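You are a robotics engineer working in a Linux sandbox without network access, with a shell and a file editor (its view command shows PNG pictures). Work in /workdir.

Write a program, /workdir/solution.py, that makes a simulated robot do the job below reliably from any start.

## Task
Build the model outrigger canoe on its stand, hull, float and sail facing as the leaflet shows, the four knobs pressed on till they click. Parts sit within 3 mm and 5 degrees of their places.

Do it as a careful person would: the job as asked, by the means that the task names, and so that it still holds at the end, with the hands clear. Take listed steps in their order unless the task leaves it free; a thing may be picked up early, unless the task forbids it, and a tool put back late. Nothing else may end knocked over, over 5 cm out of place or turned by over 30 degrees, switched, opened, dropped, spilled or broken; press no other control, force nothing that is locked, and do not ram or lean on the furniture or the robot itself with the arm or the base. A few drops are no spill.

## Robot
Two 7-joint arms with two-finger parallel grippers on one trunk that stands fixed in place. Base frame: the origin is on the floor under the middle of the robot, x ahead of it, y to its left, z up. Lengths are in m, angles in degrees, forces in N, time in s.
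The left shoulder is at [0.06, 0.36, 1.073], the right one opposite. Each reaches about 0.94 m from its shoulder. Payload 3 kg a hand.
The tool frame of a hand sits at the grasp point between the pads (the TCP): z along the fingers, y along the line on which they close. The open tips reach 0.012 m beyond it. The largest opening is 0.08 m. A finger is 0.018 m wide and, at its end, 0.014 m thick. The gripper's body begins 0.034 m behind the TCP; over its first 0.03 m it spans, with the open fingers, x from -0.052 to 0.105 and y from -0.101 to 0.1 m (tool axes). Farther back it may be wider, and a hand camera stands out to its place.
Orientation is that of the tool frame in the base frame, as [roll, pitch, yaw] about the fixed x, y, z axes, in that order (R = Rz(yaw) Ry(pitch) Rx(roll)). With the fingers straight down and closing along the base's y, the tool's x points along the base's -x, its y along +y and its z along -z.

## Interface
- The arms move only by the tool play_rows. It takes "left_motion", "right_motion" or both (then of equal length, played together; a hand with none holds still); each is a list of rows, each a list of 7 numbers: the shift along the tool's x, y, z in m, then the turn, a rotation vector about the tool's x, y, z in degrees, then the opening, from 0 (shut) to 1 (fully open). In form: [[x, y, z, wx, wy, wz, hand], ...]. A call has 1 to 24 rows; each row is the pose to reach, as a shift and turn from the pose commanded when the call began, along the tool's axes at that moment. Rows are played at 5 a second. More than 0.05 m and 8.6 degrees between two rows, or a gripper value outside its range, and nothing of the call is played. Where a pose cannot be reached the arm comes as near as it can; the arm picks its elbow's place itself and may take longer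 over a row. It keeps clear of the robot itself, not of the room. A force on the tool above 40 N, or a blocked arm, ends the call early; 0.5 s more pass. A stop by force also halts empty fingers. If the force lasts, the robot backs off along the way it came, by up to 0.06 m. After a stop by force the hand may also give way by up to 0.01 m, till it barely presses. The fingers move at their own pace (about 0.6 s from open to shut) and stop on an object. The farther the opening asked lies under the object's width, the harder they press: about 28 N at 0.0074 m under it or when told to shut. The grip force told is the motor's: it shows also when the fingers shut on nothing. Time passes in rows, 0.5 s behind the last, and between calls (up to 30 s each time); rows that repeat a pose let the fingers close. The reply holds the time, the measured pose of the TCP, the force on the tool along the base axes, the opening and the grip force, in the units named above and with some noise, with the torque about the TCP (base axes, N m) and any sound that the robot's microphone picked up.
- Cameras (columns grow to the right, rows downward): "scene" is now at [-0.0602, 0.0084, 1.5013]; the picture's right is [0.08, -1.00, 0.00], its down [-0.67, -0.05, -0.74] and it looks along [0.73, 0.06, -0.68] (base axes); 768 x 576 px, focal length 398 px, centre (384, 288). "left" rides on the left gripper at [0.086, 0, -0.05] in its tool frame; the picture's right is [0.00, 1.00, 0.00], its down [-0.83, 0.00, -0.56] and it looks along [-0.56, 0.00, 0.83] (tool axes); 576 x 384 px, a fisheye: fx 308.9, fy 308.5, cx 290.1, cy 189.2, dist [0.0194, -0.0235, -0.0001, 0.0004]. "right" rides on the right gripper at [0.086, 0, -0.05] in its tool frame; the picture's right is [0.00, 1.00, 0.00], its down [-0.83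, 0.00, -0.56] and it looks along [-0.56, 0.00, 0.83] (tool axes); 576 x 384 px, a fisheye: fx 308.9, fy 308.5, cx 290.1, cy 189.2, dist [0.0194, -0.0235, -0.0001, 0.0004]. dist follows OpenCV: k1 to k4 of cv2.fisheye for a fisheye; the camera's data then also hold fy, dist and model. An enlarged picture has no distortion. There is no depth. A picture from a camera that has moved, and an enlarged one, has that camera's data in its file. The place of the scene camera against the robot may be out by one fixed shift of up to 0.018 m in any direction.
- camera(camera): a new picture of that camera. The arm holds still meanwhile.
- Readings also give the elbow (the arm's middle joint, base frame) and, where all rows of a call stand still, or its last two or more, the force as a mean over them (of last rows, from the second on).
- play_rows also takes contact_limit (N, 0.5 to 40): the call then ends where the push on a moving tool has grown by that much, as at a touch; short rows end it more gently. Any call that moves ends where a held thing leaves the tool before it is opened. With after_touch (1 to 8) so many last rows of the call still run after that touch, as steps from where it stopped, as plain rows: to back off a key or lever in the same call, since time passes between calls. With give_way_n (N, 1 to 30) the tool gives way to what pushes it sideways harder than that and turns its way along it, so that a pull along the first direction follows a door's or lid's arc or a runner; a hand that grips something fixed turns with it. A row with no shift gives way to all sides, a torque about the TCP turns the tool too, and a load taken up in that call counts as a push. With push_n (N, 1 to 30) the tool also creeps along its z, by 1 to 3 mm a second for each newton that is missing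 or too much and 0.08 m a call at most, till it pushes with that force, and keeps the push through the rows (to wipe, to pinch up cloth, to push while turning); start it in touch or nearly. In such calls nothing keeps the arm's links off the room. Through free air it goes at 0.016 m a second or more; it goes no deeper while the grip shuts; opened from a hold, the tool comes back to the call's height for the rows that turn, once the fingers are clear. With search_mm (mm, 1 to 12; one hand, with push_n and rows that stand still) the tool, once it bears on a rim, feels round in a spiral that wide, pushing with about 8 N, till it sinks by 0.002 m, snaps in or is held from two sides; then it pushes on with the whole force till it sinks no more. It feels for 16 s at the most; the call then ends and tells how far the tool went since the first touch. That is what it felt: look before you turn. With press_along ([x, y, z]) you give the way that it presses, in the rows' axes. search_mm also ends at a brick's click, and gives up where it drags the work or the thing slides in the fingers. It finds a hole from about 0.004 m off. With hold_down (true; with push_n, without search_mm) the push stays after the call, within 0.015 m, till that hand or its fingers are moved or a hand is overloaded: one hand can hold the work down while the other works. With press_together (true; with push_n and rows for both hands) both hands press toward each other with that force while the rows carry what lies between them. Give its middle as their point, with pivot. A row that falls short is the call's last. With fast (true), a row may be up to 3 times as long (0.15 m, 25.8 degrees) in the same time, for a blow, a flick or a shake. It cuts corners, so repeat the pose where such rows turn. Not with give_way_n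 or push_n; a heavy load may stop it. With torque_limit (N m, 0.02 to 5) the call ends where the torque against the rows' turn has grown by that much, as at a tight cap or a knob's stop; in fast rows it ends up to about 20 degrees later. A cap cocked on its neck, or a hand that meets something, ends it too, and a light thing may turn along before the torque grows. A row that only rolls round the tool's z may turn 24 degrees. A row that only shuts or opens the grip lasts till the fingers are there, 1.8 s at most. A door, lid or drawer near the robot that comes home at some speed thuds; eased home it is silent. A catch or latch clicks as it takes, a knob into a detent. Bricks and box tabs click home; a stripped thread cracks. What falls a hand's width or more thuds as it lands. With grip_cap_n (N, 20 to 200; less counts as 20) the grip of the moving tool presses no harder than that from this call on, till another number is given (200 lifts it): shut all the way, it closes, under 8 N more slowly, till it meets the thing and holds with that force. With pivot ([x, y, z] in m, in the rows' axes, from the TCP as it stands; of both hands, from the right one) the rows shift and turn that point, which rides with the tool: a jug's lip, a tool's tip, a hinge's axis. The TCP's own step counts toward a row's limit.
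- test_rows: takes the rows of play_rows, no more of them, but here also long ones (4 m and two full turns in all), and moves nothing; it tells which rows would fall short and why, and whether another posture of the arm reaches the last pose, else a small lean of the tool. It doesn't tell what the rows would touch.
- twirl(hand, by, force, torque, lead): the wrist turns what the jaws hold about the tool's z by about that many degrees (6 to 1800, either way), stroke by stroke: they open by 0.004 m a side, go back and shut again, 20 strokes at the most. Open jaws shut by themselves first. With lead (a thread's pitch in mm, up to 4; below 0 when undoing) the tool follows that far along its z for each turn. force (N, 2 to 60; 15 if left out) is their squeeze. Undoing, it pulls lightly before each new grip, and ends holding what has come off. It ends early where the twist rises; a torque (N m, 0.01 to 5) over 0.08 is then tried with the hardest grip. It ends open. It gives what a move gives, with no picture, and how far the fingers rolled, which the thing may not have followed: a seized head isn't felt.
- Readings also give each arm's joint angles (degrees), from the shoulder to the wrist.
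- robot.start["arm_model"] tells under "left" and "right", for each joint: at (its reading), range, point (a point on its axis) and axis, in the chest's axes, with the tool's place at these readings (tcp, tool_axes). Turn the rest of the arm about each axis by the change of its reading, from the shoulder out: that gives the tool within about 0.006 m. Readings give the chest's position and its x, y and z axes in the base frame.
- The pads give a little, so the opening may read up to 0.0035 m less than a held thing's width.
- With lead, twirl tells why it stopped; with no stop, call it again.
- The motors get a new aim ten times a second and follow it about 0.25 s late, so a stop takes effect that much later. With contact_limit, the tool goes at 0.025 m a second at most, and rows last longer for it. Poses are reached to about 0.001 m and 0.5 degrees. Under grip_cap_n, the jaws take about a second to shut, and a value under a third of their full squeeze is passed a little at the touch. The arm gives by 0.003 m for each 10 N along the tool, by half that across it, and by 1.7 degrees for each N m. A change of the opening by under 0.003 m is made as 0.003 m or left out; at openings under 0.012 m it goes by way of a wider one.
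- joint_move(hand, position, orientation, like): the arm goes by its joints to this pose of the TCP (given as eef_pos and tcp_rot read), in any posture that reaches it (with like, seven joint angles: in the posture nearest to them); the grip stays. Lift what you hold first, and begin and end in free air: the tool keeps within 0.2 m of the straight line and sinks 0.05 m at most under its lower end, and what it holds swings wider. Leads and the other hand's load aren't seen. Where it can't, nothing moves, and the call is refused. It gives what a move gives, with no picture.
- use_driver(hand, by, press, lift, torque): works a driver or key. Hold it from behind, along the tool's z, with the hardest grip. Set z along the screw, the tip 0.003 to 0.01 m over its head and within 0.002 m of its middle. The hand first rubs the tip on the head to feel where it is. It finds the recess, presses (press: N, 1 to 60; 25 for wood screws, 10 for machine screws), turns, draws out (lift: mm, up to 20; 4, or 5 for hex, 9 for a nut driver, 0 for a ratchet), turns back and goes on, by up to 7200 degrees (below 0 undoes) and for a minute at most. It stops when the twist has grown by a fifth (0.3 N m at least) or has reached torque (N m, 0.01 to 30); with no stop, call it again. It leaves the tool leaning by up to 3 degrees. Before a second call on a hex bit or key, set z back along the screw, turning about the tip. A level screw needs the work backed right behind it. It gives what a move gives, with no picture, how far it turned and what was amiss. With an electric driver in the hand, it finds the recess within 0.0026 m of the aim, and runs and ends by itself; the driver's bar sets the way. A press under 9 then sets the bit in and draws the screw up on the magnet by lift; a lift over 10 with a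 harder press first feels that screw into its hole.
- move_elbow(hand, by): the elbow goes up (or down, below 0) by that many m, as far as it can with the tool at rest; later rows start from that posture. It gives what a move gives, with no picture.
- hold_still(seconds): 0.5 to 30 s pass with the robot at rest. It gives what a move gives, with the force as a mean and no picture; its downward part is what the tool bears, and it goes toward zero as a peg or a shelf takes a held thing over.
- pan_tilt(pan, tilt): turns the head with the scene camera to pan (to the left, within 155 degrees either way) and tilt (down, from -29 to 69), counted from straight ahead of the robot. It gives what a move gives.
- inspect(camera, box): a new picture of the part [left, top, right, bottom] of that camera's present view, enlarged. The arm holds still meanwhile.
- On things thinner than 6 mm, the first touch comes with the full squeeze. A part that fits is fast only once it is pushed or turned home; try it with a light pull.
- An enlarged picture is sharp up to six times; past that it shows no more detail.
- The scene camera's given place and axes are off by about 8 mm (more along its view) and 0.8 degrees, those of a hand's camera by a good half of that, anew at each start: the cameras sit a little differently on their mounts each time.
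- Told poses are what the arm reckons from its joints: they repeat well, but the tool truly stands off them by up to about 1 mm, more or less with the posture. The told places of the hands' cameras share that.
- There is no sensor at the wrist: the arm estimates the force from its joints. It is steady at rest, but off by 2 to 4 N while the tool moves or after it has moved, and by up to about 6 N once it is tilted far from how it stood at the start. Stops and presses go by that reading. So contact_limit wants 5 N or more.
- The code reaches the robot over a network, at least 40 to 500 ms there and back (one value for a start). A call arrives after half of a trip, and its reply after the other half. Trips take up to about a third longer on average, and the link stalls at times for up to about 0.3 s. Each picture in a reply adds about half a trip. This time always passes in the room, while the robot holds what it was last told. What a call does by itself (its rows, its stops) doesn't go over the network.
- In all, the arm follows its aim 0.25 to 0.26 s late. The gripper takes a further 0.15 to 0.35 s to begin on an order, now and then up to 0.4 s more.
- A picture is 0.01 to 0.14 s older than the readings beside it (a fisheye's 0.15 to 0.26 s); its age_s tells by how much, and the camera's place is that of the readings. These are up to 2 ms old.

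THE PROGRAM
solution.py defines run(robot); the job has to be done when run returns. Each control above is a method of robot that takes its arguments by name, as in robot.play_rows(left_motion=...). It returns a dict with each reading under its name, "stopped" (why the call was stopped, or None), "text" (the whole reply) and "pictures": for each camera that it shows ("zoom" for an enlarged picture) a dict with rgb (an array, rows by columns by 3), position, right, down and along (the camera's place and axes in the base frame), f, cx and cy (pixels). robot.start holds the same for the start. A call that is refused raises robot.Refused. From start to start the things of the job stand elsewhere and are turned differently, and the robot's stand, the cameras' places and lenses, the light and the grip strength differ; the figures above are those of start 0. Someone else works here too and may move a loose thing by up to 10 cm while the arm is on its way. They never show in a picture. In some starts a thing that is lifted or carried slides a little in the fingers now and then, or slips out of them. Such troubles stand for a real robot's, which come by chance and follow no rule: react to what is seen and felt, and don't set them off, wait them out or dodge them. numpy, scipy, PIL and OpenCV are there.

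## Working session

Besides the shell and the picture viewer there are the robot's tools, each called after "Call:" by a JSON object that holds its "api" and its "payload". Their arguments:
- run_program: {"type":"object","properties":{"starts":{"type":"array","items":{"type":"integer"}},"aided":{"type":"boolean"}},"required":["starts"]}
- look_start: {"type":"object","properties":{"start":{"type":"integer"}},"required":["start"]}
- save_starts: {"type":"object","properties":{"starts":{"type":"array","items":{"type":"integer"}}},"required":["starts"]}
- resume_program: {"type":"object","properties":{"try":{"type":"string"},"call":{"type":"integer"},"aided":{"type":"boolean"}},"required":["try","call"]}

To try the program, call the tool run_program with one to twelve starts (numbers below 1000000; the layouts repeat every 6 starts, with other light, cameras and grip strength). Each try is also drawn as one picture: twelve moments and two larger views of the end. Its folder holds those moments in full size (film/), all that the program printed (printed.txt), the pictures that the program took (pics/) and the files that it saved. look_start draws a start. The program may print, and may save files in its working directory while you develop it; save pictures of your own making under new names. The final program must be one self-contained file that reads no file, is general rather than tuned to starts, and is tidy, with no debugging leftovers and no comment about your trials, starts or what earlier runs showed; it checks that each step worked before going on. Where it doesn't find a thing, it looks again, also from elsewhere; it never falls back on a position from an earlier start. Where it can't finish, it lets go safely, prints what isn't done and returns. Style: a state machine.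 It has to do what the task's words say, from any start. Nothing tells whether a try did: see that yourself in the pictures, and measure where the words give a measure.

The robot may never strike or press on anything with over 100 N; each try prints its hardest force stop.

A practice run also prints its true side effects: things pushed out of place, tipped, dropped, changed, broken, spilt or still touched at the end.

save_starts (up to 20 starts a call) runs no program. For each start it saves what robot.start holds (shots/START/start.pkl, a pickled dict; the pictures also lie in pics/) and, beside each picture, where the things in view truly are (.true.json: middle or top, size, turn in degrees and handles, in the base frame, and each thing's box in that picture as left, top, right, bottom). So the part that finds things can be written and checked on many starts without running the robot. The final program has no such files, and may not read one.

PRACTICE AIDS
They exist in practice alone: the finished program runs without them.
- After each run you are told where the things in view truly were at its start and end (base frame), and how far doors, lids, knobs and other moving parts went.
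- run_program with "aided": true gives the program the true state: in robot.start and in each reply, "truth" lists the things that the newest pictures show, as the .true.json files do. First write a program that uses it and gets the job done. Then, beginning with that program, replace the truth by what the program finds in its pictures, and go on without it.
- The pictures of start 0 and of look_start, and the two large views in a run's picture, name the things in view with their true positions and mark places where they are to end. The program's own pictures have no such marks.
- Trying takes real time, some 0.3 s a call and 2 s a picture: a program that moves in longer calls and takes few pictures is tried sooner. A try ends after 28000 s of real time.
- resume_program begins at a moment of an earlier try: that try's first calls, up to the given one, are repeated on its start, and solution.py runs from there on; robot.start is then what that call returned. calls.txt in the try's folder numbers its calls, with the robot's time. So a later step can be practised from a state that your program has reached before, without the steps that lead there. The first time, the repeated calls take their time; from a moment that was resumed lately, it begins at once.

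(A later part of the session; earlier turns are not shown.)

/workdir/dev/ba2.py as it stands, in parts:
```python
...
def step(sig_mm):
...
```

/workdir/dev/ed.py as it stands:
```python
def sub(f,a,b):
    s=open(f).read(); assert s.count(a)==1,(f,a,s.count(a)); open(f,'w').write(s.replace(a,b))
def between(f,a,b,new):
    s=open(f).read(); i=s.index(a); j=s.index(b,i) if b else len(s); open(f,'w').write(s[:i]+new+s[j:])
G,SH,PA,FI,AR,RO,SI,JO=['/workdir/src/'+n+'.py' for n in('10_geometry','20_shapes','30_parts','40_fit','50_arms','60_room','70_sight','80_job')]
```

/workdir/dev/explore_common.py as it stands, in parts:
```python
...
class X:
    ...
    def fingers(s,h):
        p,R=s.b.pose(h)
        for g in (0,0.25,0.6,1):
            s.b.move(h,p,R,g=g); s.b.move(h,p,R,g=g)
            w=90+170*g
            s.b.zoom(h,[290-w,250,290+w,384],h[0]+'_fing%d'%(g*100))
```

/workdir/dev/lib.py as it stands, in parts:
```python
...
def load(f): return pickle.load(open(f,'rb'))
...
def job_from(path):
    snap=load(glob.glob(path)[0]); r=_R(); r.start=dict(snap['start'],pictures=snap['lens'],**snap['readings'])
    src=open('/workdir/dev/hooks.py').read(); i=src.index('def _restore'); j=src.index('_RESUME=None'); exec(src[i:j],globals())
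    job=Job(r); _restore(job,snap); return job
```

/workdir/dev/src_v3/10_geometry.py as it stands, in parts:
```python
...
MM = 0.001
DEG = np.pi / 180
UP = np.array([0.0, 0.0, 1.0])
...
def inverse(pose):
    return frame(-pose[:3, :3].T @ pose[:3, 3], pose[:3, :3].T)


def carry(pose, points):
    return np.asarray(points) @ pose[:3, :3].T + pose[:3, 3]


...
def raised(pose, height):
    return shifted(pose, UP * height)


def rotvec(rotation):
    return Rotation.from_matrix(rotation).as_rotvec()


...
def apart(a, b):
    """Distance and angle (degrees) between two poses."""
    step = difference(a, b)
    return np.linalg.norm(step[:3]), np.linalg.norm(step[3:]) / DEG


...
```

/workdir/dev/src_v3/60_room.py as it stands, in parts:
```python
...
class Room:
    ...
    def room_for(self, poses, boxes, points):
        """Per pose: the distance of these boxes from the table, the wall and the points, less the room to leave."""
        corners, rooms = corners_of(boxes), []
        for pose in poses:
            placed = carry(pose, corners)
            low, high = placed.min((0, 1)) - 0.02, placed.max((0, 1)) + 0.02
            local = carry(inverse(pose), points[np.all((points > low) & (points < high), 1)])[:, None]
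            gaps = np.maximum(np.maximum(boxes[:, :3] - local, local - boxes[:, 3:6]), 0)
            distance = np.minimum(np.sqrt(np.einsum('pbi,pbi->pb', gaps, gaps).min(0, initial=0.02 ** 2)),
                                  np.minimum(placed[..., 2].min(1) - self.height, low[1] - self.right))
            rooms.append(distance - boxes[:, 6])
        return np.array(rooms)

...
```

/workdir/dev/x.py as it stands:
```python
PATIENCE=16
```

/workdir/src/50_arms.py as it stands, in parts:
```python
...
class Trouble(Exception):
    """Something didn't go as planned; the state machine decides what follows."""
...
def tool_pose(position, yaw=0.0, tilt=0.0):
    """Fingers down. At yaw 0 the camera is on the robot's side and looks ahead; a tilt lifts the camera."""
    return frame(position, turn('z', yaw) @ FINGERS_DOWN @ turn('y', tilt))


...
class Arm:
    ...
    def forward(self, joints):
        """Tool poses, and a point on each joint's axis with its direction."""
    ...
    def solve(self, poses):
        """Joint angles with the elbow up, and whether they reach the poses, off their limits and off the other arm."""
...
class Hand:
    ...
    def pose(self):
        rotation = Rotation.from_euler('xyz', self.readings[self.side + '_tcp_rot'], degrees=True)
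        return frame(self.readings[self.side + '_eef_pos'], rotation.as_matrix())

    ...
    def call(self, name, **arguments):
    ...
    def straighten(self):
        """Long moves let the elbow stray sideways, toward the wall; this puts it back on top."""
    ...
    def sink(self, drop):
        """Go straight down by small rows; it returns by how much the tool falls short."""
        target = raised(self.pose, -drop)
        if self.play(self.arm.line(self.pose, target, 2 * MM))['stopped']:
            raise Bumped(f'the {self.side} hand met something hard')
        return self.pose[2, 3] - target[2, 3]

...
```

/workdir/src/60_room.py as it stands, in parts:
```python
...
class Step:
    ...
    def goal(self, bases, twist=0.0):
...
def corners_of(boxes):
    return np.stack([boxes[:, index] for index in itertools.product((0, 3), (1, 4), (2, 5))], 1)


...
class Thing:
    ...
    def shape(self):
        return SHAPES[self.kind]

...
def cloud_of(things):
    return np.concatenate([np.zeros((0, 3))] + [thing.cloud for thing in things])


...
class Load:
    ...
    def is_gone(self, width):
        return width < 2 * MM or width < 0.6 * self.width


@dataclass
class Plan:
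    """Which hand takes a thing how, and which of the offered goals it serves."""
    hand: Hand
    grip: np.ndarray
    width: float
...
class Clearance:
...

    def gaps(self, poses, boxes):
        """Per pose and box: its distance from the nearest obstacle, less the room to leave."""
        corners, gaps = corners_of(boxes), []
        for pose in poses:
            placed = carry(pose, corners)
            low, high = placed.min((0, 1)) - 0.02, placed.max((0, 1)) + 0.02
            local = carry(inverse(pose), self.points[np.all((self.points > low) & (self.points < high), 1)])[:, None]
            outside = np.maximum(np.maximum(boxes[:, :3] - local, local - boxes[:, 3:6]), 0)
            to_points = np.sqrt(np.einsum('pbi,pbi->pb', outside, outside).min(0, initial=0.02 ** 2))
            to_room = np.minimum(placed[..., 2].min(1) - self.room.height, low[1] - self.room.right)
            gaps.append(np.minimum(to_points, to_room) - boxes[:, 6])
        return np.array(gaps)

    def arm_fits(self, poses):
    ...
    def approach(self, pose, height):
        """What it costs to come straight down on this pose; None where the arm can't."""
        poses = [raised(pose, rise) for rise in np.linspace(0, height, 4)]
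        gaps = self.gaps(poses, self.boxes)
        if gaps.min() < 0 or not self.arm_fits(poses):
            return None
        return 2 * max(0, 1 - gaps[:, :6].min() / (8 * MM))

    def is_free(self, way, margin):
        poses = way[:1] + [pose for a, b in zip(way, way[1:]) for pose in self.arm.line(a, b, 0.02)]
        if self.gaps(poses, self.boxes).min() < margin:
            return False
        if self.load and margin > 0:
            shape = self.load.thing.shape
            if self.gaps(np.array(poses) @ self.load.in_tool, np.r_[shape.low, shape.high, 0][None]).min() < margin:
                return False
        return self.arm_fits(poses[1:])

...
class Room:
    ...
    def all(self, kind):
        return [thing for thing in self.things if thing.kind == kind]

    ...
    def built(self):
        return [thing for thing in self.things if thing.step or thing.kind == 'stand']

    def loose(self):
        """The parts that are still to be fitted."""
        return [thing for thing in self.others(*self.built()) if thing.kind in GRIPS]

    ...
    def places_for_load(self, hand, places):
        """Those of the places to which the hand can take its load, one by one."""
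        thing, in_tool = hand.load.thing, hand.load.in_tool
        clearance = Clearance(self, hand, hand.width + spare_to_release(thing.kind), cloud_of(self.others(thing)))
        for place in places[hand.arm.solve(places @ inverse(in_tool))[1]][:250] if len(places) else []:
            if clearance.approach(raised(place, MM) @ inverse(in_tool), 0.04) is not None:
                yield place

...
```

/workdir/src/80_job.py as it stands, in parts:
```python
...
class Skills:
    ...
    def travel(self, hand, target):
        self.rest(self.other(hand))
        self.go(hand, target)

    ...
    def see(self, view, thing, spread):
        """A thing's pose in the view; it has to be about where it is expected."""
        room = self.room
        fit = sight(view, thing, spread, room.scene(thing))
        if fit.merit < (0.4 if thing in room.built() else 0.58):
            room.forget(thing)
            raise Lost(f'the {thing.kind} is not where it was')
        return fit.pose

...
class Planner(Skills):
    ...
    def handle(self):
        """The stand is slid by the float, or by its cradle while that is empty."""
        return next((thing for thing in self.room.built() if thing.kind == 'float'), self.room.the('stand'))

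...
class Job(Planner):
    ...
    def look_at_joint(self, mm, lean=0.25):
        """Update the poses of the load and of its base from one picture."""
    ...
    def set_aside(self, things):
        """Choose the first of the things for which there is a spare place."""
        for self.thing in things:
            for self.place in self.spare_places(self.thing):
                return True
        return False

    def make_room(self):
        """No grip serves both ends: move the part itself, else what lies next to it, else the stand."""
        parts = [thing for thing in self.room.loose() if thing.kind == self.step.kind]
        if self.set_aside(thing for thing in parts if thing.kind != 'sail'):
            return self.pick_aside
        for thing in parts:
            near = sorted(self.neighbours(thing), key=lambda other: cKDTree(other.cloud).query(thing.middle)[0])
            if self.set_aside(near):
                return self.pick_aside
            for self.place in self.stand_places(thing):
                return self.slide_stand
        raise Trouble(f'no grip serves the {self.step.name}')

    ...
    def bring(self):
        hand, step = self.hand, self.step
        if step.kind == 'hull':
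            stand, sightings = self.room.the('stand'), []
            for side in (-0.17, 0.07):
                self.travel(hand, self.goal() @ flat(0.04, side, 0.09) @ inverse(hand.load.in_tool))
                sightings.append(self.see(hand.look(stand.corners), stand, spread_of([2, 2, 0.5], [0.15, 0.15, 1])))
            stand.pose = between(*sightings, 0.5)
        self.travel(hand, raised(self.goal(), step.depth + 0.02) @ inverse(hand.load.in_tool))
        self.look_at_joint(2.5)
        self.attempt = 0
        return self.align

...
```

```bash
cd /workdir && grep -n "merit" -A4 src/40_fit.py | head -30; cat dev/hooks.py | head -60; cat > dev/merits.py <<'EOF'
import re,glob,collections
import numpy as np
D=collections.defaultdict(list)
for f in sorted(glob.glob('runs/03[5-9]_start*/log.txt')+glob.glob('runs/04*_start*/log.txt')):
    state=''
    for line in open(f):
        if line.startswith('=='): state=line.split('(')[0][3:].strip()
        m=re.match(r'\s+fit (\w+) q ([\d.]+) p ([\d.]+) c ([\d.]+)',line)
        if m and m[1] in ('stand','hull','float') and state.split()[0] not in ('review','survey'):
            D[m[1],state.split()[0]].append((float(m[2]),float(m[3]),float(m[4]),f.split('/')[1],state))
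for k,v in sorted(D.items()):
    v.sort(key=lambda r:r[0]+r[1]); print(k,len(v),v[:4])
EOF
python3 dev/merits.py | cut -c1-330
```

```text
187:    def merit(self):
188-        return 0.6 * self.quality + 0.4 * self.proof + 0.3 * self.colour - 0.005 * self.surprise
189-
190-
191-def spread_of(mm, degrees, axes=np.eye(3), lever=np.zeros(3)):
--
259:    return max(fits, key=lambda fit: fit.merit)
260-
261-
262-def colour_votes(view, colour, blind):
263-    """Per pixel: for (1) or against (below 0) a thing of this colour; a pixel that is blind has no say."""
# ======== development hooks (not part of the final program) ========
import pickle, time, traceback
from PIL import Image
np.set_printoptions(precision=2,suppress=True,linewidth=170)
_LOG=open('log.txt','w',buffering=1); _N=dict(call=0,view=0,job=None,last=None)
def _log(*a): print(*a,file=_LOG)
def _mm(d): return (d*[1e3,1e3,1e3,1/DEG,1/DEG,1/DEG]).round(2)
_say=say
def say(*w):
    _log('SAY',*[x for x in w if '\n' not in str(x)])
    if not str(w[0]).startswith((' ','time')) and '\n' not in str(w[0]): _say(*w)
_call=Hand.call
def _c(self,name,**kw):
    _N['call']+=1
    try: r=_call(self,name,**kw)
    except Dropped:
        _log(f"c{_N['call']} DROP",self.side,(self.pose[:3,3]*1e3).round(1),self.readings['text'].split('\n')[-1][:80]); raise
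    if name not in('inspect','hold_still'):
        m=kw.get(self.side+'_motion'); t=r['text']; extra=[l for l in t.split('\n') if not l.startswith(('left_','right_','time_s','chest','head pan','left j','right j'))]
        _log(f"c{_N['call']} {r['time_s']} {name} {self.side[0]}",len(m) if m else '',{k:v for k,v in kw.items() if 'motion' not in k and name!='joint_move'} or '',(self.pose[:3,3]*1e3).round(1),'yaw %.0f'%(heading(self.pose)/DEG),'F',self.force,'w %.1f g %.0f'%(self.width*1e3,r[self.side+'_grip_force']),'j3 %.0f j7 %.0f ey %.2f'%(*(self.joints[[2,6]]/DEG),r[self.side+'_elbow'][1]),' | '.join(extra))
    return r
Hand.call=_c
def _flush():
    v=_N['last']
    if v is None: return
    _N['last']=None; im=v.rgb.copy()
    for kind,pose,scene,_ in v.fits:
        for u,w in Outline(v,SHAPES[kind],pose,scene,4).pixels: cv2.circle(im,(int(u*16),int(w*16)),8,(0,255,0),-1,cv2.LINE_AA,4)
    Image.fromarray(im).save('v%03d.jpg'%v.n,quality=88)
    pickle.dump(dict(png=cv2.imencode('.png',v.rgb)[1],f=v.f,cx=v.centre[0]+.5,cy=v.centre[1]+.5,pose=v.pose,balance=v.balance,tcp=v.tcp,width=v.width,side=v.side,things=v.things,fits=[(k,p,e) for k,p,s,e in v.fits],call=v.call),open('v%03d.pkl'%v.n,'wb'))
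_look=Hand.look
def _l(self,*a,**k):
    _flush(); v=_look(self,*a,**k); _N['view']+=1; v.n=_N['view']; v.fits=[]; v.tcp=self.pose; v.width=self.width; v.side=self.side; v.call=_N['call']; _N['last']=v
    v.things=[(t.kind,t.pose,t.step and t.step.name) for t in _N['job'].room.things]; _log(f"c{_N['call']} view {v.n} {self.side} f={v.f:.0f}"); return v
Hand.look=_l
_sight=sight
def sight(view,thing,spread,scene):
    f=_sight(view,thing,spread,scene); view.fits.append((thing.kind,f.pose,scene,(thing.pose,spread)))
    if _N['job'].state_name not in('survey','review'): _log(f'   fit {thing.kind} q {f.quality:.2f} p {f.proof:.2f} c {f.colour:.2f} n {f.points:.0f} d',_mm(difference(f.pose,thing.pose)),'at',(f.pose[:3,3]*1e3).round(1),'%.1f'%yaw_of(f.pose),(f.pose[:2,2]/DEG).round(1))
    return f

_rec=recognise
def recognise(room,views,kind):
    t=_rec(room,views,kind)
    _log('   RECOGNISE',kind,[v.n for v in views],t and ((t.middle*1e3).round(1),'lean %.0f'%lean_of(t.pose),t.astray))
    if t:
        for v in views:
            v.fits.append((kind,t.pose,room.scene(),None)); _N['last']=v; _flush()
    return t
def _wrap(name):
    fn=getattr(Job,name)
    def w(self):
        self.state_name=name; _log(f"== {name} {self.step.name if self.step else ''} (call {_N['call']}, {time.process_time():.0f}s cpu)")
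        pickle.dump(_snapshot(self),open(f"s{_N['call']:04d}_{name}.pkl",'wb'))
        r=fn(self)
        if name in('enter','align'): _log('   MISS',self.step.kind,name,r.__name__,'probe',self.attempt,(turn('z',-heading(self.hand.pose)/DEG)@self.miss()*1e3).round(2))
        if name in('survey','review'):
            for t in self.room.things: _log('   ',t.kind,(t.middle*1e3).round(),round(yaw_of(t.pose)),round(lean_of(t.pose)),t.step and t.step.name,'ASTRAY'*t.astray)
            _log('    table',self.room.height,self.room.front,self.room.right,self.room.left)
        return r
('float', 'align') 195 [(0.58, 0.51, 0.93, '044_start36', 'align float'), (0.59, 0.5, 0.93, '044_start36', 'align float'), (0.59, 0.51, 0.96, '044_start36', 'align float'), (0.59, 0.51, 0.9, '044_start36', 'align float')]
('float', 'bring') 161 [(0.59, 0.48, 0.97, '044_start36', 'bring float'), (0.6, 0.48, 0.96, '044_start36', 'bring float'), (0.61, 0.5, 0.96, '044_start36', 'bring float'), (0.6, 0.62, 1.0, '036_start33', 'bring stern boom')]
('float', 'check') 40 [(0.76, 0.68, 0.79, '038_start34', 'check float'), (0.78, 0.73, 0.79, '036_start31', 'check float'), (0.78, 0.74, 0.79, '040_start1', 'check float'), (0.81, 0.75, 0.79, '044_start37', 'check float')]
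('float', 'enter') 174 [(0.59, 0.51, 0.94, '044_start36', 'enter float'), (0.59, 0.52, 0.94, '044_start36', 'enter float'), (0.61, 0.53, 0.9, '044_start36', 'enter float'), (0.59, 0.6, 0.98, '036_start33', 'enter stern knob of the float')]
('float', 'look_again') 2 [(0.81, 0.76, 0.8, '044_start38', 'look_again hull'), (0.88, 0.84, 0.79, '044_start44', 'look_again hull')]
('float', 'pick') 124 [(0.68, 0.51, 0.82, '035_start28', 'pick float'), (0.71, 0.63, 0.79, '036_start33', 'pick float'), (0.76, 0.65, 0.79, '040_start2', 'pick float'), (0.77, 0.65, 0.82, '035_start27', 'pick float')]
('float', 'pick_aside') 40 [(0.27, 0.31, 0.36, '041_start3', 'pick_aside float'), (0.32, 0.47, 0.43, '041_start3', 'pick_aside float'), (0.46, 0.34, 0.27, '041_start3', 'pick_aside float'), (0.79, 0.74, 1.0, '035_start26', 'pick_aside hull')]
('float', 'put_down') 17 [(0.29, 0.38, 0.39, '041_start3', 'put_down float'), (0.37, 0.43, 0.89, '041_start5', 'put_down float'), (0.45, 0.52, 0.5, '041_start3', 'put_down float'), (0.62, 0.53, 0.28, '041_start3', 'put_down float')]
('float', 'slide_stand') 14 [(0.79, 0.68, 0.79, '040_start2', 'slide_stand stern seat'), (0.8, 0.73, 0.99, '038_start26', 'slide_stand stern seat'), (0.83, 0.73, 0.8, '038_start26', 'slide_stand stern seat'), (0.84, 0.76, 0.81, '038_start26', 'slide_stand stern seat')]
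('hull', 'align') 345 [(0.61, 0.63, 0.57, '038_start25', 'align sail'), (0.63, 0.66, 0.51, '036_start30', 'align sail'), (0.63, 0.69, 0.63, '038_start25', 'align sail'), (0.69, 0.68, 0.67, '044_start42', 'align sail')]
('hull', 'bring') 303 [(0.28, 0.29, 0.23, '044_start44', 'bring bow cover'), (0.59, 0.48, 0.48, '044_start37', 'bring sail'), (0.58, 0.61, 0.56, '038_start25', 'bring sail'), (0.67, 0.72, 0.6, '036_start30', 'bring sail')]
('hull', 'check') 248 [(0.67, 0.68, 0.47, '036_start32', 'check stern cover'), (0.65, 0.73, 0.42, '039_start30', 'check bow cover'), (0.69, 0.71, 0.52, '040_start2', 'check stern cover'), (0.7, 0.71, 0.48, '044_start41', 'check bow cover')]
('hull', 'enter') 319 [(0.57, 0.58, 0.6, '038_start25', 'enter sail'), (0.62, 0.65, 0.49, '036_start30', 'enter sail'), (0.7, 0.65, 0.41, '044_start36', 'enter sail'), (0.67, 0.69, 0.34, '044_start39', 'enter sail')]
('hull', 'look_again') 1 [(0.85, 0.83, 0.61, '044_start38', 'look_again hull')]
('hull', 'pick') 123 [(0.5, 0.54, 0.48, '036_start33', 'pick hull'), (0.53, 0.56, 0.42, '035_start28', 'pick hull'), (0.63, 0.62, 0.5, '036_start33', 'pick hull'), (0.67, 0.69, 0.53, '035_start25', 'pick hull')]
('hull', 'pick_aside') 6 [(0.32, 0.33, 0.57, '041_start2', 'pick_aside hull'), (0.83, 0.84, 0.73, '042_start2', 'pick_aside hull'), (0.84, 0.84, 0.8, '041_start2', 'pick_aside hull'), (0.84, 0.84, 0.65, '041_start2', 'pick_aside hull')]
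('hull', 'put_down') 3 [(0.84, 0.85, 0.4, '040_start3', 'put_down hull'), (0.87, 0.85, 0.64, '040_start3', 'put_down hull'), (0.88, 0.88, 0.42, '044_start38', 'put_down hull')]
('stand', 'align') 39 [(0.47, 0.53, 0.27, '041_start5', 'align float'), (0.6, 0.57, 0.67, '040_start1', 'align float'), (0.59, 0.61, 0.57, '036_start31', 'align float'), (0.65, 0.62, 0.76, '041_start4', 'align float')]
('stand', 'bring') 98 [(0.55, 0.53, 0.01, '041_start5', 'bring float'), (0.53, 0.64, 0.59, '036_start33', 'bring hull'), (0.6, 0.58, 0.46, '035_start28', 'bring hull'), (0.61, 0.57, 0.79, '041_start4', 'bring float')]
('stand', 'draw_stand') 15 [(0.42, 0.44, 1.0, '035_start27', 'draw_stand hull'), (0.5, 0.49, 0.96, '035_start25', 'draw_stand hull'), (0.54, 0.54, 0.95, '035_start27', 'draw_stand hull'), (0.56, 0.56, 0.97, '035_start28', 'draw_stand hull')]
('stand', 'enter') 38 [(0.48, 0.52, 0.41, '041_start5', 'enter float'), (0.55, 0.53, 0.69, '040_start1', 'enter float'), (0.6, 0.56, 0.73, '036_start31', 'enter float'), (0.59, 0.59, 0.77, '041_start4', 'enter float')]
('stand', 'return_stand') 25 [(0.51, 0.53, 0.68, '044_start39', 'return_stand sail'), (0.54, 0.52, 0.73, '036_start31', 'return_stand sail'), (0.55, 0.55, 0.71, '044_start36', 'return_stand sail'), (0.57, 0.54, 0.83, '044_start45', 'return_stand sail')]
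('stand', 'slide_stand') 101 [(0.21, 0.22, 0.4, '040_start3', 'slide_stand hull'), (0.33, 0.29, 0.62, '044_start38', 'slide_stand hull'), (0.32, 0.31, 0.66, '044_start38', 'slide_stand hull'), (0.4, 0.38, 0.99, '036_start34', 'slide_stand hull')]
```

```bash
cd /workdir && cp -r src dev/src_v4 && cat > /tmp/e.py <<'EOF'
exec(open('/workdir/dev/ed.py').read())
sub(RO,'''        return width < 2 * MM or width < 0.6 * self.width
''','''        return width < 2 * MM or width < 0.6 * self.width

    @property
    def droop(self):
        """How far it may tip down on the way, where its weight hangs to one side of the fingers."""
        lever = abs(carry(self.in_tool, self.thing.shape.middle)[0])
        return 0.0 if self.thing.kind == 'sail' else min(lever, 0.035)
''')
sub(RO,'''    def gaps(self, poses, boxes):
        """Per pose and box: its distance from the nearest obstacle, less the room to leave."""
        corners, gaps = corners_of(boxes), []
''','''    def gaps(self, poses, boxes, points):
        """Per pose and box: its distance from the nearest obstacle, less the room to leave."""
        corners, gaps = corners_of(boxes), []
''')
sub(RO,'self.points[np.all((self.points > low) & (self.points < high), 1)])[:, None]','points[np.all((points > low) & (points < high), 1)])[:, None]')
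sub(RO,'gaps = self.gaps(poses, self.boxes)\n','gaps = self.gaps(poses, self.boxes, self.points)\n')
between(RO,'        if self.gaps(poses, self.boxes).min() < margin:','        return self.arm_fits(poses[1:])','''        if self.gaps(poses, self.boxes, self.points).min() < margin:
            return False
        if self.load and margin > 0:
            box = np.r_[self.load.thing.shape.low, self.load.thing.shape.high, 0][None]
            points = np.r_[self.points, cloud_of(self.room.built()) + UP * self.load.droop]
            if self.gaps(np.array(poses) @ self.load.in_tool, box, points).min() < margin:
                return False
''')
sub(JO,'(0.4 if thing in room.built() else 0.58)','(0.52 if thing in room.built() else 0.58)')
sub(JO,'''        self.travel(hand, raised(self.goal(), step.depth + 0.02) @ inverse(hand.load.in_tool))
        self.look_at_joint(2.5)
''','''        gripped = hand.load.in_tool
        self.travel(hand, raised(self.goal(), step.depth + 0.02 + hand.load.droop) @ inverse(gripped))
        self.look_at_joint(2.5)
        if apart(hand.load.in_tool, gripped)[1] > 8 and not list(self.room.places_for_load(hand, self.goal()[None])):
            raise Trouble(f'the {step.name} has slid too far in the fingers')
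''')
sub(JO,'''        parts = [thing for thing in self.room.loose() if thing.kind == self.step.kind]
        if self.set_aside(thing for thing in parts if thing.kind != 'sail'):
''','''        parts = [thing for thing in self.room.loose() if thing.kind == self.step.kind]
        if self.step.kind == 'hull' and self.handle().step:
            self.handle().step = None
            return self.choose
        if self.set_aside(thing for thing in parts if thing.kind != 'sail'):
''')
EOF
cat dev/ed.py; python3 /tmp/e.py; grep -n "\.gaps(" src/*; sed -n '/def is_free/,/def exits/p' src/60_room.py; cat dev/build.py; sed -n 60,100p dev/hooks.py
```

```text
def sub(f,a,b):
    s=open(f).read(); assert s.count(a)==1,(f,a,s.count(a)); open(f,'w').write(s.replace(a,b))
def between(f,a,b,new):
    s=open(f).read(); i=s.index(a); j=s.index(b,i) if b else len(s); open(f,'w').write(s[:i]+new+s[j:])
G,SH,PA,FI,AR,RO,SI,JO=['/workdir/src/'+n+'.py' for n in('10_geometry','20_shapes','30_parts','40_fit','50_arms','60_room','70_sight','80_job')]
src/60_room.py:241:        gaps = self.gaps(poses, self.boxes, self.points)
src/60_room.py:248:        if self.gaps(poses, self.boxes, self.points).min() < margin:
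src/60_room.py:253:            if self.gaps(np.array(poses) @ self.load.in_tool, box, points).min() < margin:
    def is_free(self, way, margin):
        poses = way[:1] + [pose for a, b in zip(way, way[1:]) for pose in self.arm.line(a, b, 0.02)]
        if self.gaps(poses, self.boxes, self.points).min() < margin:
            return False
        if self.load and margin > 0:
            box = np.r_[self.load.thing.shape.low, self.load.thing.shape.high, 0][None]
            points = np.r_[self.points, cloud_of(self.room.built()) + UP * self.load.droop]
            if self.gaps(np.array(poses) @ self.load.in_tool, box, points).min() < margin:
                return False
        return self.arm_fits(poses[1:])

    def exits(self, end):
"""build.py [final] | [resume snapshot.pkl] [extra files]"""
import glob,sys,base64
text=''.join(open(f).read() for f in sorted(glob.glob('/workdir/src/*.py'))).rstrip()+'\n'
args=sys.argv[1:]
if args[:1]!=['final']:
    text+='\n\n'+open('/workdir/dev/hooks.py').read()
    for a in args:
        if a.endswith('.pkl'): text+='\n_RESUME=%r\n'%base64.b64encode(open(a,'rb').read())
        else: text+='\n\n'+open(a).read()
open('/workdir/solution.py','w').write(text); compile(text,'solution.py','exec'); print(text.count('\n'),'lines')
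        return r
    w.__name__=name; setattr(Job,name,w)
import inspect as _insp
_src=[n for n,f in vars(Job).items() if callable(f)]
for _n in _src[_src.index('calibrate'):]:
    if _n!='set_aside': _wrap(_n)
def _snapshot(job):
    def enc(x):
        if isinstance(x,Hand): return ('H',x.side)
        if isinstance(x,Step): return ('S',STEPS.index(x))
        if isinstance(x,Thing): return ('T',job.room.things.index(x)) if x in job.room.things else None
        if isinstance(x,Plan): return ('P',{k:enc(v) for k,v in vars(x).items()})
        if isinstance(x,Load): return ('L',{k:enc(v) for k,v in vars(x).items()})
        return ('V',x)
    return dict(things=[{k:enc(v) for k,v in vars(t).items()} for t in job.room.things],room={k:v for k,v in vars(job.room).items() if k!='things'},
        job={k:enc(v) for k,v in vars(job).items() if k not in('hands','room') and not callable(v)},hands={s:dict(trust=enc(h.trust),mount=enc(h.mount),balance=enc(h.balance),opening=enc(h.opening),load=enc(h.load)) for s,h in job.hands.items()},
        start={k:v for k,v in _N['start'].items() if k in('arm_model','chest position','chest axes')},lens={s:{k:(v if k!='rgb' else np.zeros(v.shape[:2]+(0,))) for k,v in h.lens.items()} for s,h in job.hands.items()},call=_N['call'],
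        readings={k:v for k,v in job.hands['left'].readings.items() if k.startswith(('left','right'))})
def _restore(job,snap):
    def dec(e):
        if e is None: return None
        t,x=e
        return job.hands[x] if t=='H' else STEPS[x] if t=='S' else job.room.things[x] if t=='T' else Plan(**{k:dec(v) for k,v in x.items()}) if t=='P' else Load(**{k:dec(v) for k,v in x.items()}) if t=='L' else x
    vars(job.room).update(snap['room']); job.room.things=[Thing(**{k:dec(v) for k,v in t.items()}) for t in snap['things']]
    for k,v in snap['job'].items(): setattr(job,k,dec(v))
    for s,d in snap['hands'].items():
        for k,v in d.items(): setattr(job.hands[s],k,dec(v))
_RESUME=None
def run(robot):
    snap=None
    if _RESUME:
        import base64; snap=pickle.loads(base64.b64decode(_RESUME))
        robot.start.update(snap['start']); robot.start['pictures']=snap['lens']; _N['call']=snap['call']
    _N['start']=robot.start; job=_N['job']=Job(robot); job.state_name=''
    if snap:
        _restore(job,snap); job.calibrate=getattr(job,job.state_name)
    try: job.run()
    except Exception: _log(traceback.format_exc()); raise
    finally: _flush()
```

```bash
cd /workdir && cat dev/lib.py | head -50; cat > dev/dev_jm.py <<'EOF'
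import sys,pickle
sys.path.insert(0,'/workdir/dev')
from lib import *
from scipy.optimize import least_squares
job=job_from('runs/044_start44/s0162_bring.pkl')
for side,p,yaw in (('left',(0.574,0.091,0.803),-90),('left',(0.74,0.17,0.84),-146),('right',(0.6,-0.05,0.94),64),('right',(0.65,-0.3,0.8),0),('left',(0.5,0.45,0.8),0),('left',(0.8,0.0,0.8),-90)):
    arm=job.hands[side].arm; pose=tool_pose(p,yaw); j0=arm.solve(pose[None])[0][0]
    for a in (15,-15,27,-27):
        def res(x):
            j=np.r_[x[:2],a*DEG,x[2:]]; T=arm.forward(j[None])[0][0]
            return np.r_[T[:3,3]-pose[:3,3],rotvec((T[:3,:3]@pose[:3,:3].T)[None])[0]*0.3]
        x=least_squares(res,np.r_[j0[:2],j0[3:]]).x; j=np.r_[x[:2],a*DEG,x[2:]]
        T=arm.forward(((j+j0)/2)[None])[0][0]
        print(side,p,a,((T[:3,3]-pose[:3,3])*1e3).round(1),round(apart(T,pose)[1],1))
EOF
python3 dev/build.py; python3 dev/dev_jm.py
```

```text
import pickle, glob, os, sys, time
from PIL import Image
def _load(*names):
    for n in names:
        exec(compile(open(n).read(),n,'exec'),globals())
def load(f): return pickle.load(open(f,'rb'))
_load(*sorted(glob.glob('/workdir/src/*.py')))
np.set_printoptions(precision=3,suppress=True,linewidth=200,floatmode="maxprec")
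def draw(view,scene,k=1,im=None,col=(0,255,0)):
    if im is None: im=cv2.resize(view.rgb,None,fx=k,fy=k,interpolation=cv2.INTER_CUBIC)
    for pr in scene:
        o=Outline(view,pr[0],pr[1],[q for q in scene if q is not pr],spacing=4)
        for u,v in (o.pixels+0.5)*k-0.5: cv2.circle(im,(int(round(u*16)),int(round(v*16))),10,col,-1,cv2.LINE_AA,4)
    return im
def grid(ims,cols,f='/workdir/pics/m.png'):
    w=max(i.shape[1] for i in ims); h=max(i.shape[0] for i in ims)
    W=np.zeros((h*((len(ims)+cols-1)//cols),w*cols,3),np.uint8)
    for k,i in enumerate(ims): W[(k//cols)*h:(k//cols)*h+i.shape[0],(k%cols)*w:(k%cols)*w+i.shape[1]]=i
    Image.fromarray(W).save(f)
def told_pose(picture):
    axes = np.column_stack([picture['right'], picture['down'], picture['along']])
    return frame(picture['position'], Rotation.from_matrix(axes).as_matrix())
def tcp_of(p):
    h='left' if p['name'][0]=='l' else 'right'; r=p['read']
    return frame(r[h+'_eef_pos'],Rotation.from_euler('xyz',r[h+'_tcp_rot'],degrees=True).as_matrix()), r[h+'_grip_width']
NOM=frame((0.086,0,-0.0507),Rotation.from_matrix(np.c_[[0,1,0],[-.8273,0,-.5618],[-.5618,0,.8273]]).as_matrix())
def mmdeg(d): return d*[1e3,1e3,1e3,1/DEG,1/DEG,1/DEG]
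import json
KIND={'canoe stand':'stand','canoe hull':'hull','outrigger float':'float','canoe sail':'sail','deck cover':'cover','canoe seat':'seat','cross boom':'boom','boom knob':'knob','mast holder':'holder','leaflet':'leaflet'}
def truth(s):
    out={}
    for f in glob.glob(f'/workdir/shots/{s}/pics/*.true.json'):
        for t in json.load(open(f))['things']:
            k=KIND.get(t['name'])
            if k and t['centre'][0]<1.12: out[(k,tuple(t['centre']))]=t
    res=[]
    for (k,c),t in out.items():
        m=SHAPES[k].middle*[1,1,0]
        p=flat(c[0],c[1],0.74,t['yaw'])@frame(-m)
        if k=='sail':
            h=[u for (kk,_),u in out.items() if kk=='holder']; p=flat(*h[0]['centre'][:2],0.7475,t['yaw']) if h else raised(p,0.0075)
        res.append((k,p))
    return res
def cover_shape_(w):
    cov=Shape(); s=w*500
    for e in(-1,1):
        cov.box((-12,12),sorted((e*(s-2),e*(s+17))),(-9,12),'x'); cov.prism([(-13,e*(s+5)),(13,e*(s+5)),(13,e*(s+30)),(-13,e*(s+30))],-36,-6,'x')
    cov.box((-25,25),(-101,101),(-100,-32),'x'); return cov.finish()
def view_of(run,n):
    d=load(glob.glob(f'/workdir/runs/{run}*')[0]+f'/v{n:03d}.pkl')
2429 lines
left (0.574, 0.091, 0.803) 15 [-1.4  0.4 -2.7] 0.5
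left (0.574, 0.091, 0.803) -15 [-1.2  0.9 -2.7] 0.5
left (0.574, 0.091, 0.803) 27 [-5.7  0.9 -9.6] 1.6
left (0.574, 0.091, 0.803) -27 [-4.   4.2 -9.6] 1.6
left (0.74, 0.17, 0.84) 15 [-1.6  0.  -3.5] 0.5
left (0.74, 0.17, 0.84) -15 [-1.4  0.8 -3.5] 0.5
left (0.74, 0.17, 0.84) 27 [ -5.9  -0.9 -11.8] 1.6
left (0.74, 0.17, 0.84) -27 [ -4.6   3.9 -11.8] 1.6
right (0.6, -0.05, 0.94) 15 [-0.5 -0.2 -1.9] 0.2
right (0.6, -0.05, 0.94) -15 [-0.4 -0.3 -1.9] 0.2
right (0.6, -0.05, 0.94) 27 [-1.9 -0.5 -6.5] 0.8
right (0.6, -0.05, 0.94) -27 [-1.4 -1.4 -6.5] 0.8
right (0.65, -0.3, 0.8) 15 [-1.6  0.2 -2.9] 0.5
right (0.65, -0.3, 0.8) -15 [-1.5 -0.5 -2.9] 0.5
right (0.65, -0.3, 0.8) 27 [ -6.    1.5 -10.2] 1.7
right (0.65, -0.3, 0.8) -27 [ -5.5  -2.6 -10.2] 1.7
left (0.5, 0.45, 0.8) 15 [-0.7 -0.3 -1.4] 0.3
left (0.5, 0.45, 0.8) -15 [-0.7 -0.  -1.4] 0.3
left (0.5, 0.45, 0.8) 27 [-2.7 -1.5 -5.2] 1.1
left (0.5, 0.45, 0.8) -27 [-3.1  0.3 -5.2] 1.1
left (0.8, 0.0, 0.8) 15 [-31.9  11.9 -32.2] 3.3
left (0.8, 0.0, 0.8) -15 [-29.1  17.8 -32.2] 3.3
left (0.8, 0.0, 0.8) 27 [-35.4   9.3 -35.6] 3.8
left (0.8, 0.0, 0.8) -27 [-29.2  22.2 -35.6] 3.8
```

```bash
cd /workdir && cat > dev/jm.py <<'EOF'
import re,glob
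n=0
for f in sorted(glob.glob('runs/04*_start*/log.txt')):
    prev=None
    for line in open(f):
        if line.startswith('=='): state=line.split('(')[0][3:].strip()
        m=re.match(r'(c\d+) [\d.]+ (\w+) .*?\[\s*([-\d.]+)\s+([-\d.]+)\s+([-\d.]+)\s*\] yaw.* w ([\d.]+) g (\d+) j3 (-?\d+)',line)
        if m:
            if m[2]=='joint_move':
                n+=1
                if prev and float(m[5])<880 and abs(int(prev[8]))>=19: print(f.split('/')[1],state,m[1],m[3],m[4],m[5],'j3',prev[8],'w',m[6])
            prev=m
print(n)
EOF
python3 dev/jm.py
```

```text
040_start0 bring stern cover c187 741.6 346.3 857.2 j3 -21 w 8.1
040_start0 review bow knob of the hull c493 691.5 80.9 866. j3 23 w 80.1
040_start0 review bow knob of the hull c498 676.7 83.4 865. j3 21 w 80.1
040_start0 review bow knob of the hull c536 659.4 -32.2 844. j3 26 w 80.1
040_start0 review bow knob of the hull c567 588.3 -29.6 852.8 j3 24 w 80.1
040_start0 review bow knob of the hull c572 575.5 -25.5 854.1 j3 25 w 80.1
040_start1 bring float c108 677.3 170.9 857.9 j3 21 w 22.4
040_start1 bring stern cover c184 706.2 289.9 854.2 j3 -23 w 8.1
040_start1 bring bow seat c219 673.9 2.6 865.3 j3 29 w 47.0
040_start1 review stern boom c404 684.5 -287.6 872.6 j3 25 w 79.5
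040_start1 put_down stern boom c432 683.7 -332. 835.7 j3 19 w 9.2
040_start1 review bow knob of the hull c537 601.8 -306. 837.3 j3 29 w 79.8
040_start1 pick_aside bow knob of the hull c546 588.2 -310.9 839.8 j3 -21 w 28.0
040_start1 put_down bow knob of the hull c563 643.7 -320.3 783.8 j3 22 w 14.6
040_start1 put_down bow knob of the hull c572 641.5 -327.9 821. j3 -41 w 79.5
040_start1 put_down bow knob of the hull c584 662.5 -318.3 842.9 j3 21 w 79.5
040_start1 put_down bow knob of the hull c589 652.2 -307.8 842.5 j3 26 w 79.5
040_start2 put_down hull c51 780.2 462.6 848.8 j3 -24 w 20.6
040_start3 bring hull c119 550.9 -105.8 870.5 j3 20 w 48.1
040_start3 bring float c160 572.1 115.1 805.4 j3 24 w 22.4
040_start3 pick bow cover c179 760.6 479.4 851.3 j3 -20 w 20.5
040_start3 bring stern cover c228 683.4 316.8 851.9 j3 -23 w 8.1
040_start3 bring bow seat c261 680.5 53. 862.5 j3 26 w 47.0
040_start3 pick stern boom c400 747.6 -44.4 860.5 j3 -25 w 26.2
040_start3 review bow knob of the hull c474 727.3 -348.7 838.3 j3 23 w 79.9
040_start3 pick_aside bow knob of the hull c489 712.1 -356.8 802.2 j3 -19 w 27.8
040_start3 put_down bow knob of the hull c509 675.3 -349.7 777.2 j3 31 w 14.9
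040_start3 put_down bow knob of the hull c520 659. -369.3 823.3 j3 -25 w 79.7
040_start3 put_down bow knob of the hull c523 651.8 -379.3 825.4 j3 -19 w 79.7
040_start3 put_down bow knob of the hull c535 678.7 -339.2 839.9 j3 25 w 79.7
040_start3 put_down bow knob of the hull c600 687.4 -342.3 844.7 j3 30 w 79.9
041_start2 put_down hull c51 779.3 441.2 847. j3 -24 w 19.9
041_start2 review hull c107 556.4 371.3 850.1 j3 -22 w 80.1
041_start2 put_down hull c176 568. 341.2 853.2 j3 21 w 80.1
041_start2 put_down hull c184 584.9 354.2 853.5 j3 -24 w 80.1
041_start3 put_down float c161 829.4 356.8 850. j3 -19 w 22.1
041_start3 put_down float c163 783.5 426.4 865.9 j3 -21 w 22.1
041_start3 pick_aside float c239 545.4 532.7 864.7 j3 24 w 23.8
041_start3 put_down float c256 559.5 529.8 797.5 j3 -24 w 10.8
041_start3 bring bow seat c417 687.8 69.5 862.3 j3 22 w 47.0
041_start3 review stern knob of the hull c632 684.1 94.8 865.4 j3 21 w 79.9
041_start3 review stern knob of the hull c663 706.3 72.7 841.4 j3 19 w 79.7
041_start3 review stern knob of the hull c668 694. 75.7 859.5 j3 20 w 79.7
041_start3 review stern knob of the hull c690 572.9 23.1 858.4 j3 23 w 79.7
041_start3 bring stern knob of the hull c716 673.8 158.2 876.1 j3 -25 w 14.6
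041_start3 bring bow knob of the float c764 574.7 42.2 857.1 j3 -24 w 14.9
041_start3 return_stand sail c1092 487.8 103.4 829.7 j3 -29 w 79.7
041_start4 bring float c163 669.8 160.7 860.7 j3 20 w 22.6
041_start4 bring stern cover c228 733.6 318.6 853.4 j3 -24 w 8.1
041_start4 bring bow seat c263 742.1 167.3 836.3 j3 22 w 47.1
041_start4 review stern knob of the hull c482 610.7 93.1 857.6 j3 24 w 80.0
041_start4 review stern knob of the hull c487 596.3 93.6 857.8 j3 23 w 80.0
041_start4 bring bow knob of the float c553 573.2 39.2 857.5 j3 -20 w 15.2
041_start5 bring float c266 571.7 104.8 868.7 j3 19 w 22.4
041_start5 put_down bow cover c307 602.4 -195. 858.6 j3 25 w 8.1
041_start5 pick bow cover c429 571.2 -243.1 817.9 j3 26 w 20.0
041_start5 put_down bow cover c448 569.7 -243.4 796.2 j3 19 w 8.1
041_start5 pick bow cover c486 569.5 -242.1 819.2 j3 28 w 20.0
041_start5 put_down bow cover c505 570.6 -243. 793.7 j3 19 w 8.1
041_start5 pick bow cover c543 574. -241.3 820. j3 22 w 20.0
042_start2 bring stern cover c520 750.5 292.8 834. j3 -19 w 40.9
042_start2 return_stand sail c877 490.3 76. 829.8 j3 -26 w 80.1
043_start5 bring float c264 573.5 155.2 832.6 j3 23 w 22.4
043_start5 bring stern cover c338 704.6 312.8 852.3 j3 -28 w 8.1
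043_start5 bring stern seat c410 734.7 195.1 866.9 j3 -26 w 46.7
043_start5 return_stand sail c717 490.6 92.1 831.7 j3 -27 w 79.7
044_start36 return_stand sail c597 492.3 93.3 830.4 j3 -20 w 80.0
044_start37 bring float c108 582. 142.9 851.1 j3 23 w 22.4
044_start37 bring bow cover c143 671.3 -115.3 868.6 j3 22 w 8.0
044_start37 bring bow seat c209 736.8 0.6 866.3 j3 27 w 47.0
044_start37 review stern seat c271 585.1 245.8 849.2 j3 -20 w 79.8
044_start37 put_down stern seat c298 611.6 335.4 798.1 j3 -41 w 18.2
044_start37 look_again stern seat c308 624.9 377.7 850.6 j3 28 w 79.8
044_start37 look_again stern seat c319 637.2 385.3 856.2 j3 -25 w 79.8
044_start37 put_down stern seat c345 639.4 398.6 778.6 j3 22 w 47.4
044_start37 put_down stern seat c347 645.2 399.6 779.4 j3 22 w 47.4
044_start37 look_again stern seat c365 658.5 402.8 851.5 j3 -27 w 80.0
044_start37 review stern seat c416 674.9 368.3 849.5 j3 -22 w 80.0
044_start37 bring stern knob of the float c673 721.1 89.2 857.4 j3 -21 w 14.7
044_start38 put_down hull c75 625.1 -274.9 784.8 j3 23 w 14.8
044_start38 bring float c226 572.4 93.7 804.9 j3 19 w 22.4
044_start38 bring stern boom c466 659. 94.3 864.1 j3 -21 w 13.2
044_start38 return_stand sail c709 491.8 76.3 829.9 j3 -23 w 80.0
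044_start39 bring stern cover c177 685.2 317.1 852.1 j3 -24 w 8.0
044_start39 bring bow seat c210 722.6 53. 864.8 j3 24 w 47.3
044_start39 return_stand sail c578 489. 102.5 825.9 j3 -25 w 80.1
044_start40 bring float c109 591.3 179.3 875.4 j3 21 w 22.4
044_start40 bring stern cover c175 734.7 317.8 852.5 j3 -24 w 8.0
044_start40 bring bow seat c211 770.6 146.8 841.4 j3 21 w 47.1
044_start40 bring stern seat c245 718.4 193.3 867.1 j3 -26 w 47.1
044_start40 bring bow boom c286 659.4 27.9 854.7 j3 -20 w 13.1
044_start40 return_stand sail c547 491.6 100.5 826.9 j3 -24 w 80.0
044_start41 pick bow cover c173 787.9 400. 878.9 j3 20 w 20.5
044_start41 bring stern seat c316 735.7 196.3 866.7 j3 -22 w 47.0
044_start41 return_stand sail c620 491.8 92.2 825.5 j3 -22 w 80.0
044_start42 return_stand sail c547 491. 92.4 826.3 j3 -36 w 80.0
044_start43 bring stern cover c221 753.6 389.5 853.3 j3 -20 w 7.9
044_start43 bring bow seat c253 739.2 0.3 862.3 j3 29 w 47.2
044_start43 return_stand sail c593 498.8 64.3 826. j3 -19 w 79.6
044_start44 put_down hull c75 616.5 -137.1 821.8 j3 24 w 14.8
044_start44 put_down hull c290 649.8 435.6 823.8 j3 20 w 47.2
044_start45 bring bow cover c156 683.8 -77.6 867.9 j3 21 w 8.0
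044_start45 bring bow seat c236 743.7 53.8 863.1 j3 23 w 47.0
044_start45 pick bow knob of the float c438 677.8 -149.4 863.5 j3 21 w 28.1
044_start45 return_stand sail c574 491.3 100.4 829.9 j3 -29 w 80.0
044_start46 bring float c108 591.5 178.7 875.5 j3 21 w 22.4
044_start46 bring stern cover c171 779.2 338.9 842.3 j3 -20 w 8.0
044_start46 bring bow seat c212 667.6 15.1 859.3 j3 19 w 46.9
044_start46 bring bow boom c286 660.2 28.5 856. j3 -20 w 12.9
044_start46 return_stand sail c568 491.1 99.4 829.8 j3 -20 w 80.0
044_start47 bring stern cover c178 706.5 312.9 852.7 j3 -28 w 8.1
044_start47 bring stern seat c255 671.1 177.5 848. j3 -23 w 47.1
044_start47 bring stern knob of the float c482 716.3 149. 854.5 j3 30 w 14.8
044_start47 return_stand sail c560 491.4 94.3 831. j3 -19 w 80.0
496
```

```bash
cd /workdir && cat > /tmp/e.py <<'EOF'
exec(open('/workdir/dev/ed.py').read())
between(AR,'    def straighten(self):','    def sink(','''    def straighten(self):
        """Long moves let the elbow stray sideways. This puts it back on top, by steps, for the tool dips in each."""
        joints, reached = self.arm.solve(self.pose[None])
        position, orientation = (list(self.readings[self.side + key]) for key in ('_eef_pos', '_tcp_rot'))
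        steps = int(abs(self.joints[2]) / (19 * DEG)) + 1
        for like in np.degrees(np.linspace(self.joints, joints[0], steps + 1)[1:]).tolist() if reached[0] else []:
            with suppress(Refusal):
                self.call('joint_move', hand=self.side, position=position, orientation=orientation, like=like)

''')
EOF
python3 /tmp/e.py; python3 dev/build.py runs/044_start44/s0248_choose.pkl dev/x.py
```

```text
2434 lines
```

Call:
{"api": "resume_program", "payload": {"try": "044_start44", "call": 248}}

```text
start 44: the program ran to its end; ended at 931 s after 245 calls; force stops 0; side effects: none; picture: runs/045_start44/film.png
truly, at the start (base frame, m): canoe stand middle [0.812, 0.076, 0.751], turned -86.0 degrees; canoe hull middle [0.673, 0.027, 0.772], turned -91.0 degrees; outrigger float middle [0.95, 0.273, 0.772], turned 5.0 degrees; canoe sail middle [0.861, -0.256, 0.859], turned 171.0 degrees; deck cover middle [0.785, 0.361, 0.763], turned 176.0 degrees; canoe seat middle [0.65, 0.298, 0.749], turned -108.0 degrees; cross boom middle [0.805, -0.115, 0.745], turned -2.0 degrees; deck cover middle [0.894, 0.451, 0.763], turned 29.0 degrees; canoe seat middle [0.66, 0.367, 0.749], turned -65.0 degrees; cross boom middle [0.828, -0.168, 0.745], turned 6.0 degrees; boom knob middle [0.622, -0.21, 0.747], turned -152.0 degrees; boom knob middle [0.708, -0.278, 0.747], turned -169.0 degrees; boom knob middle [0.613, -0.061, 0.747], turned -162.0 degrees; boom knob middle [0.672, -0.232, 0.747], turned 158.0 degrees; mast holder middle [0.8, -0.246, 0.756], turned 171.0 degrees
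truly, at the end (base frame, m): canoe stand middle [0.625, 0.075, 0.751], turned -89.0 degrees; canoe hull middle [0.632, 0.076, 0.781], turned -91.0 degrees; outrigger float middle [0.675, -0.374, 0.772], turned 1.0 degrees; canoe sail middle [0.861, -0.256, 0.859], turned 171.0 degrees; deck cover middle [0.776, 0.027, 0.763], turned 90.0 degrees; canoe seat middle [0.65, 0.451, 0.749], turned -179.0 degrees; cross boom middle [0.805, -0.115, 0.745], turned -2.0 degrees; deck cover middle [0.894, 0.451, 0.763], turned 29.0 degrees; canoe seat middle [0.66, 0.367, 0.749], turned -65.0 degrees; cross boom middle [0.828, -0.168, 0.745], turned 6.0 degrees; boom knob middle [0.622, -0.21, 0.747], turned -152.0 degrees; boom knob middle [0.708, -0.278, 0.747], turned -169.0 degrees; boom knob middle [0.625, -0.275, 0.747], turned 45.0 degrees; boom knob middle [0.672, -0.232, 0.747], turned 158.0 degrees
Trouble: no grip serves the hull
Trouble: no grip serves the hull
Trouble: no grip serves the hull
Trouble: no grip serves the hull
Trouble: no grip serves the hull
Trouble: no grip serves the hull
Trouble: no grip serves the hull
Trouble: no grip serves the hull
Trouble: no grip serves the hull
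Trouble: no grip serves the hull
Trouble: no grip serves the hull
Trouble: no grip serves the hull
Not done: hull, float, bow cover, stern cover, bow seat, stern seat, bow boom, stern boom, bow knob of the hull, stern knob of the hull, bow knob of the float, stern knob of the float, sail
```

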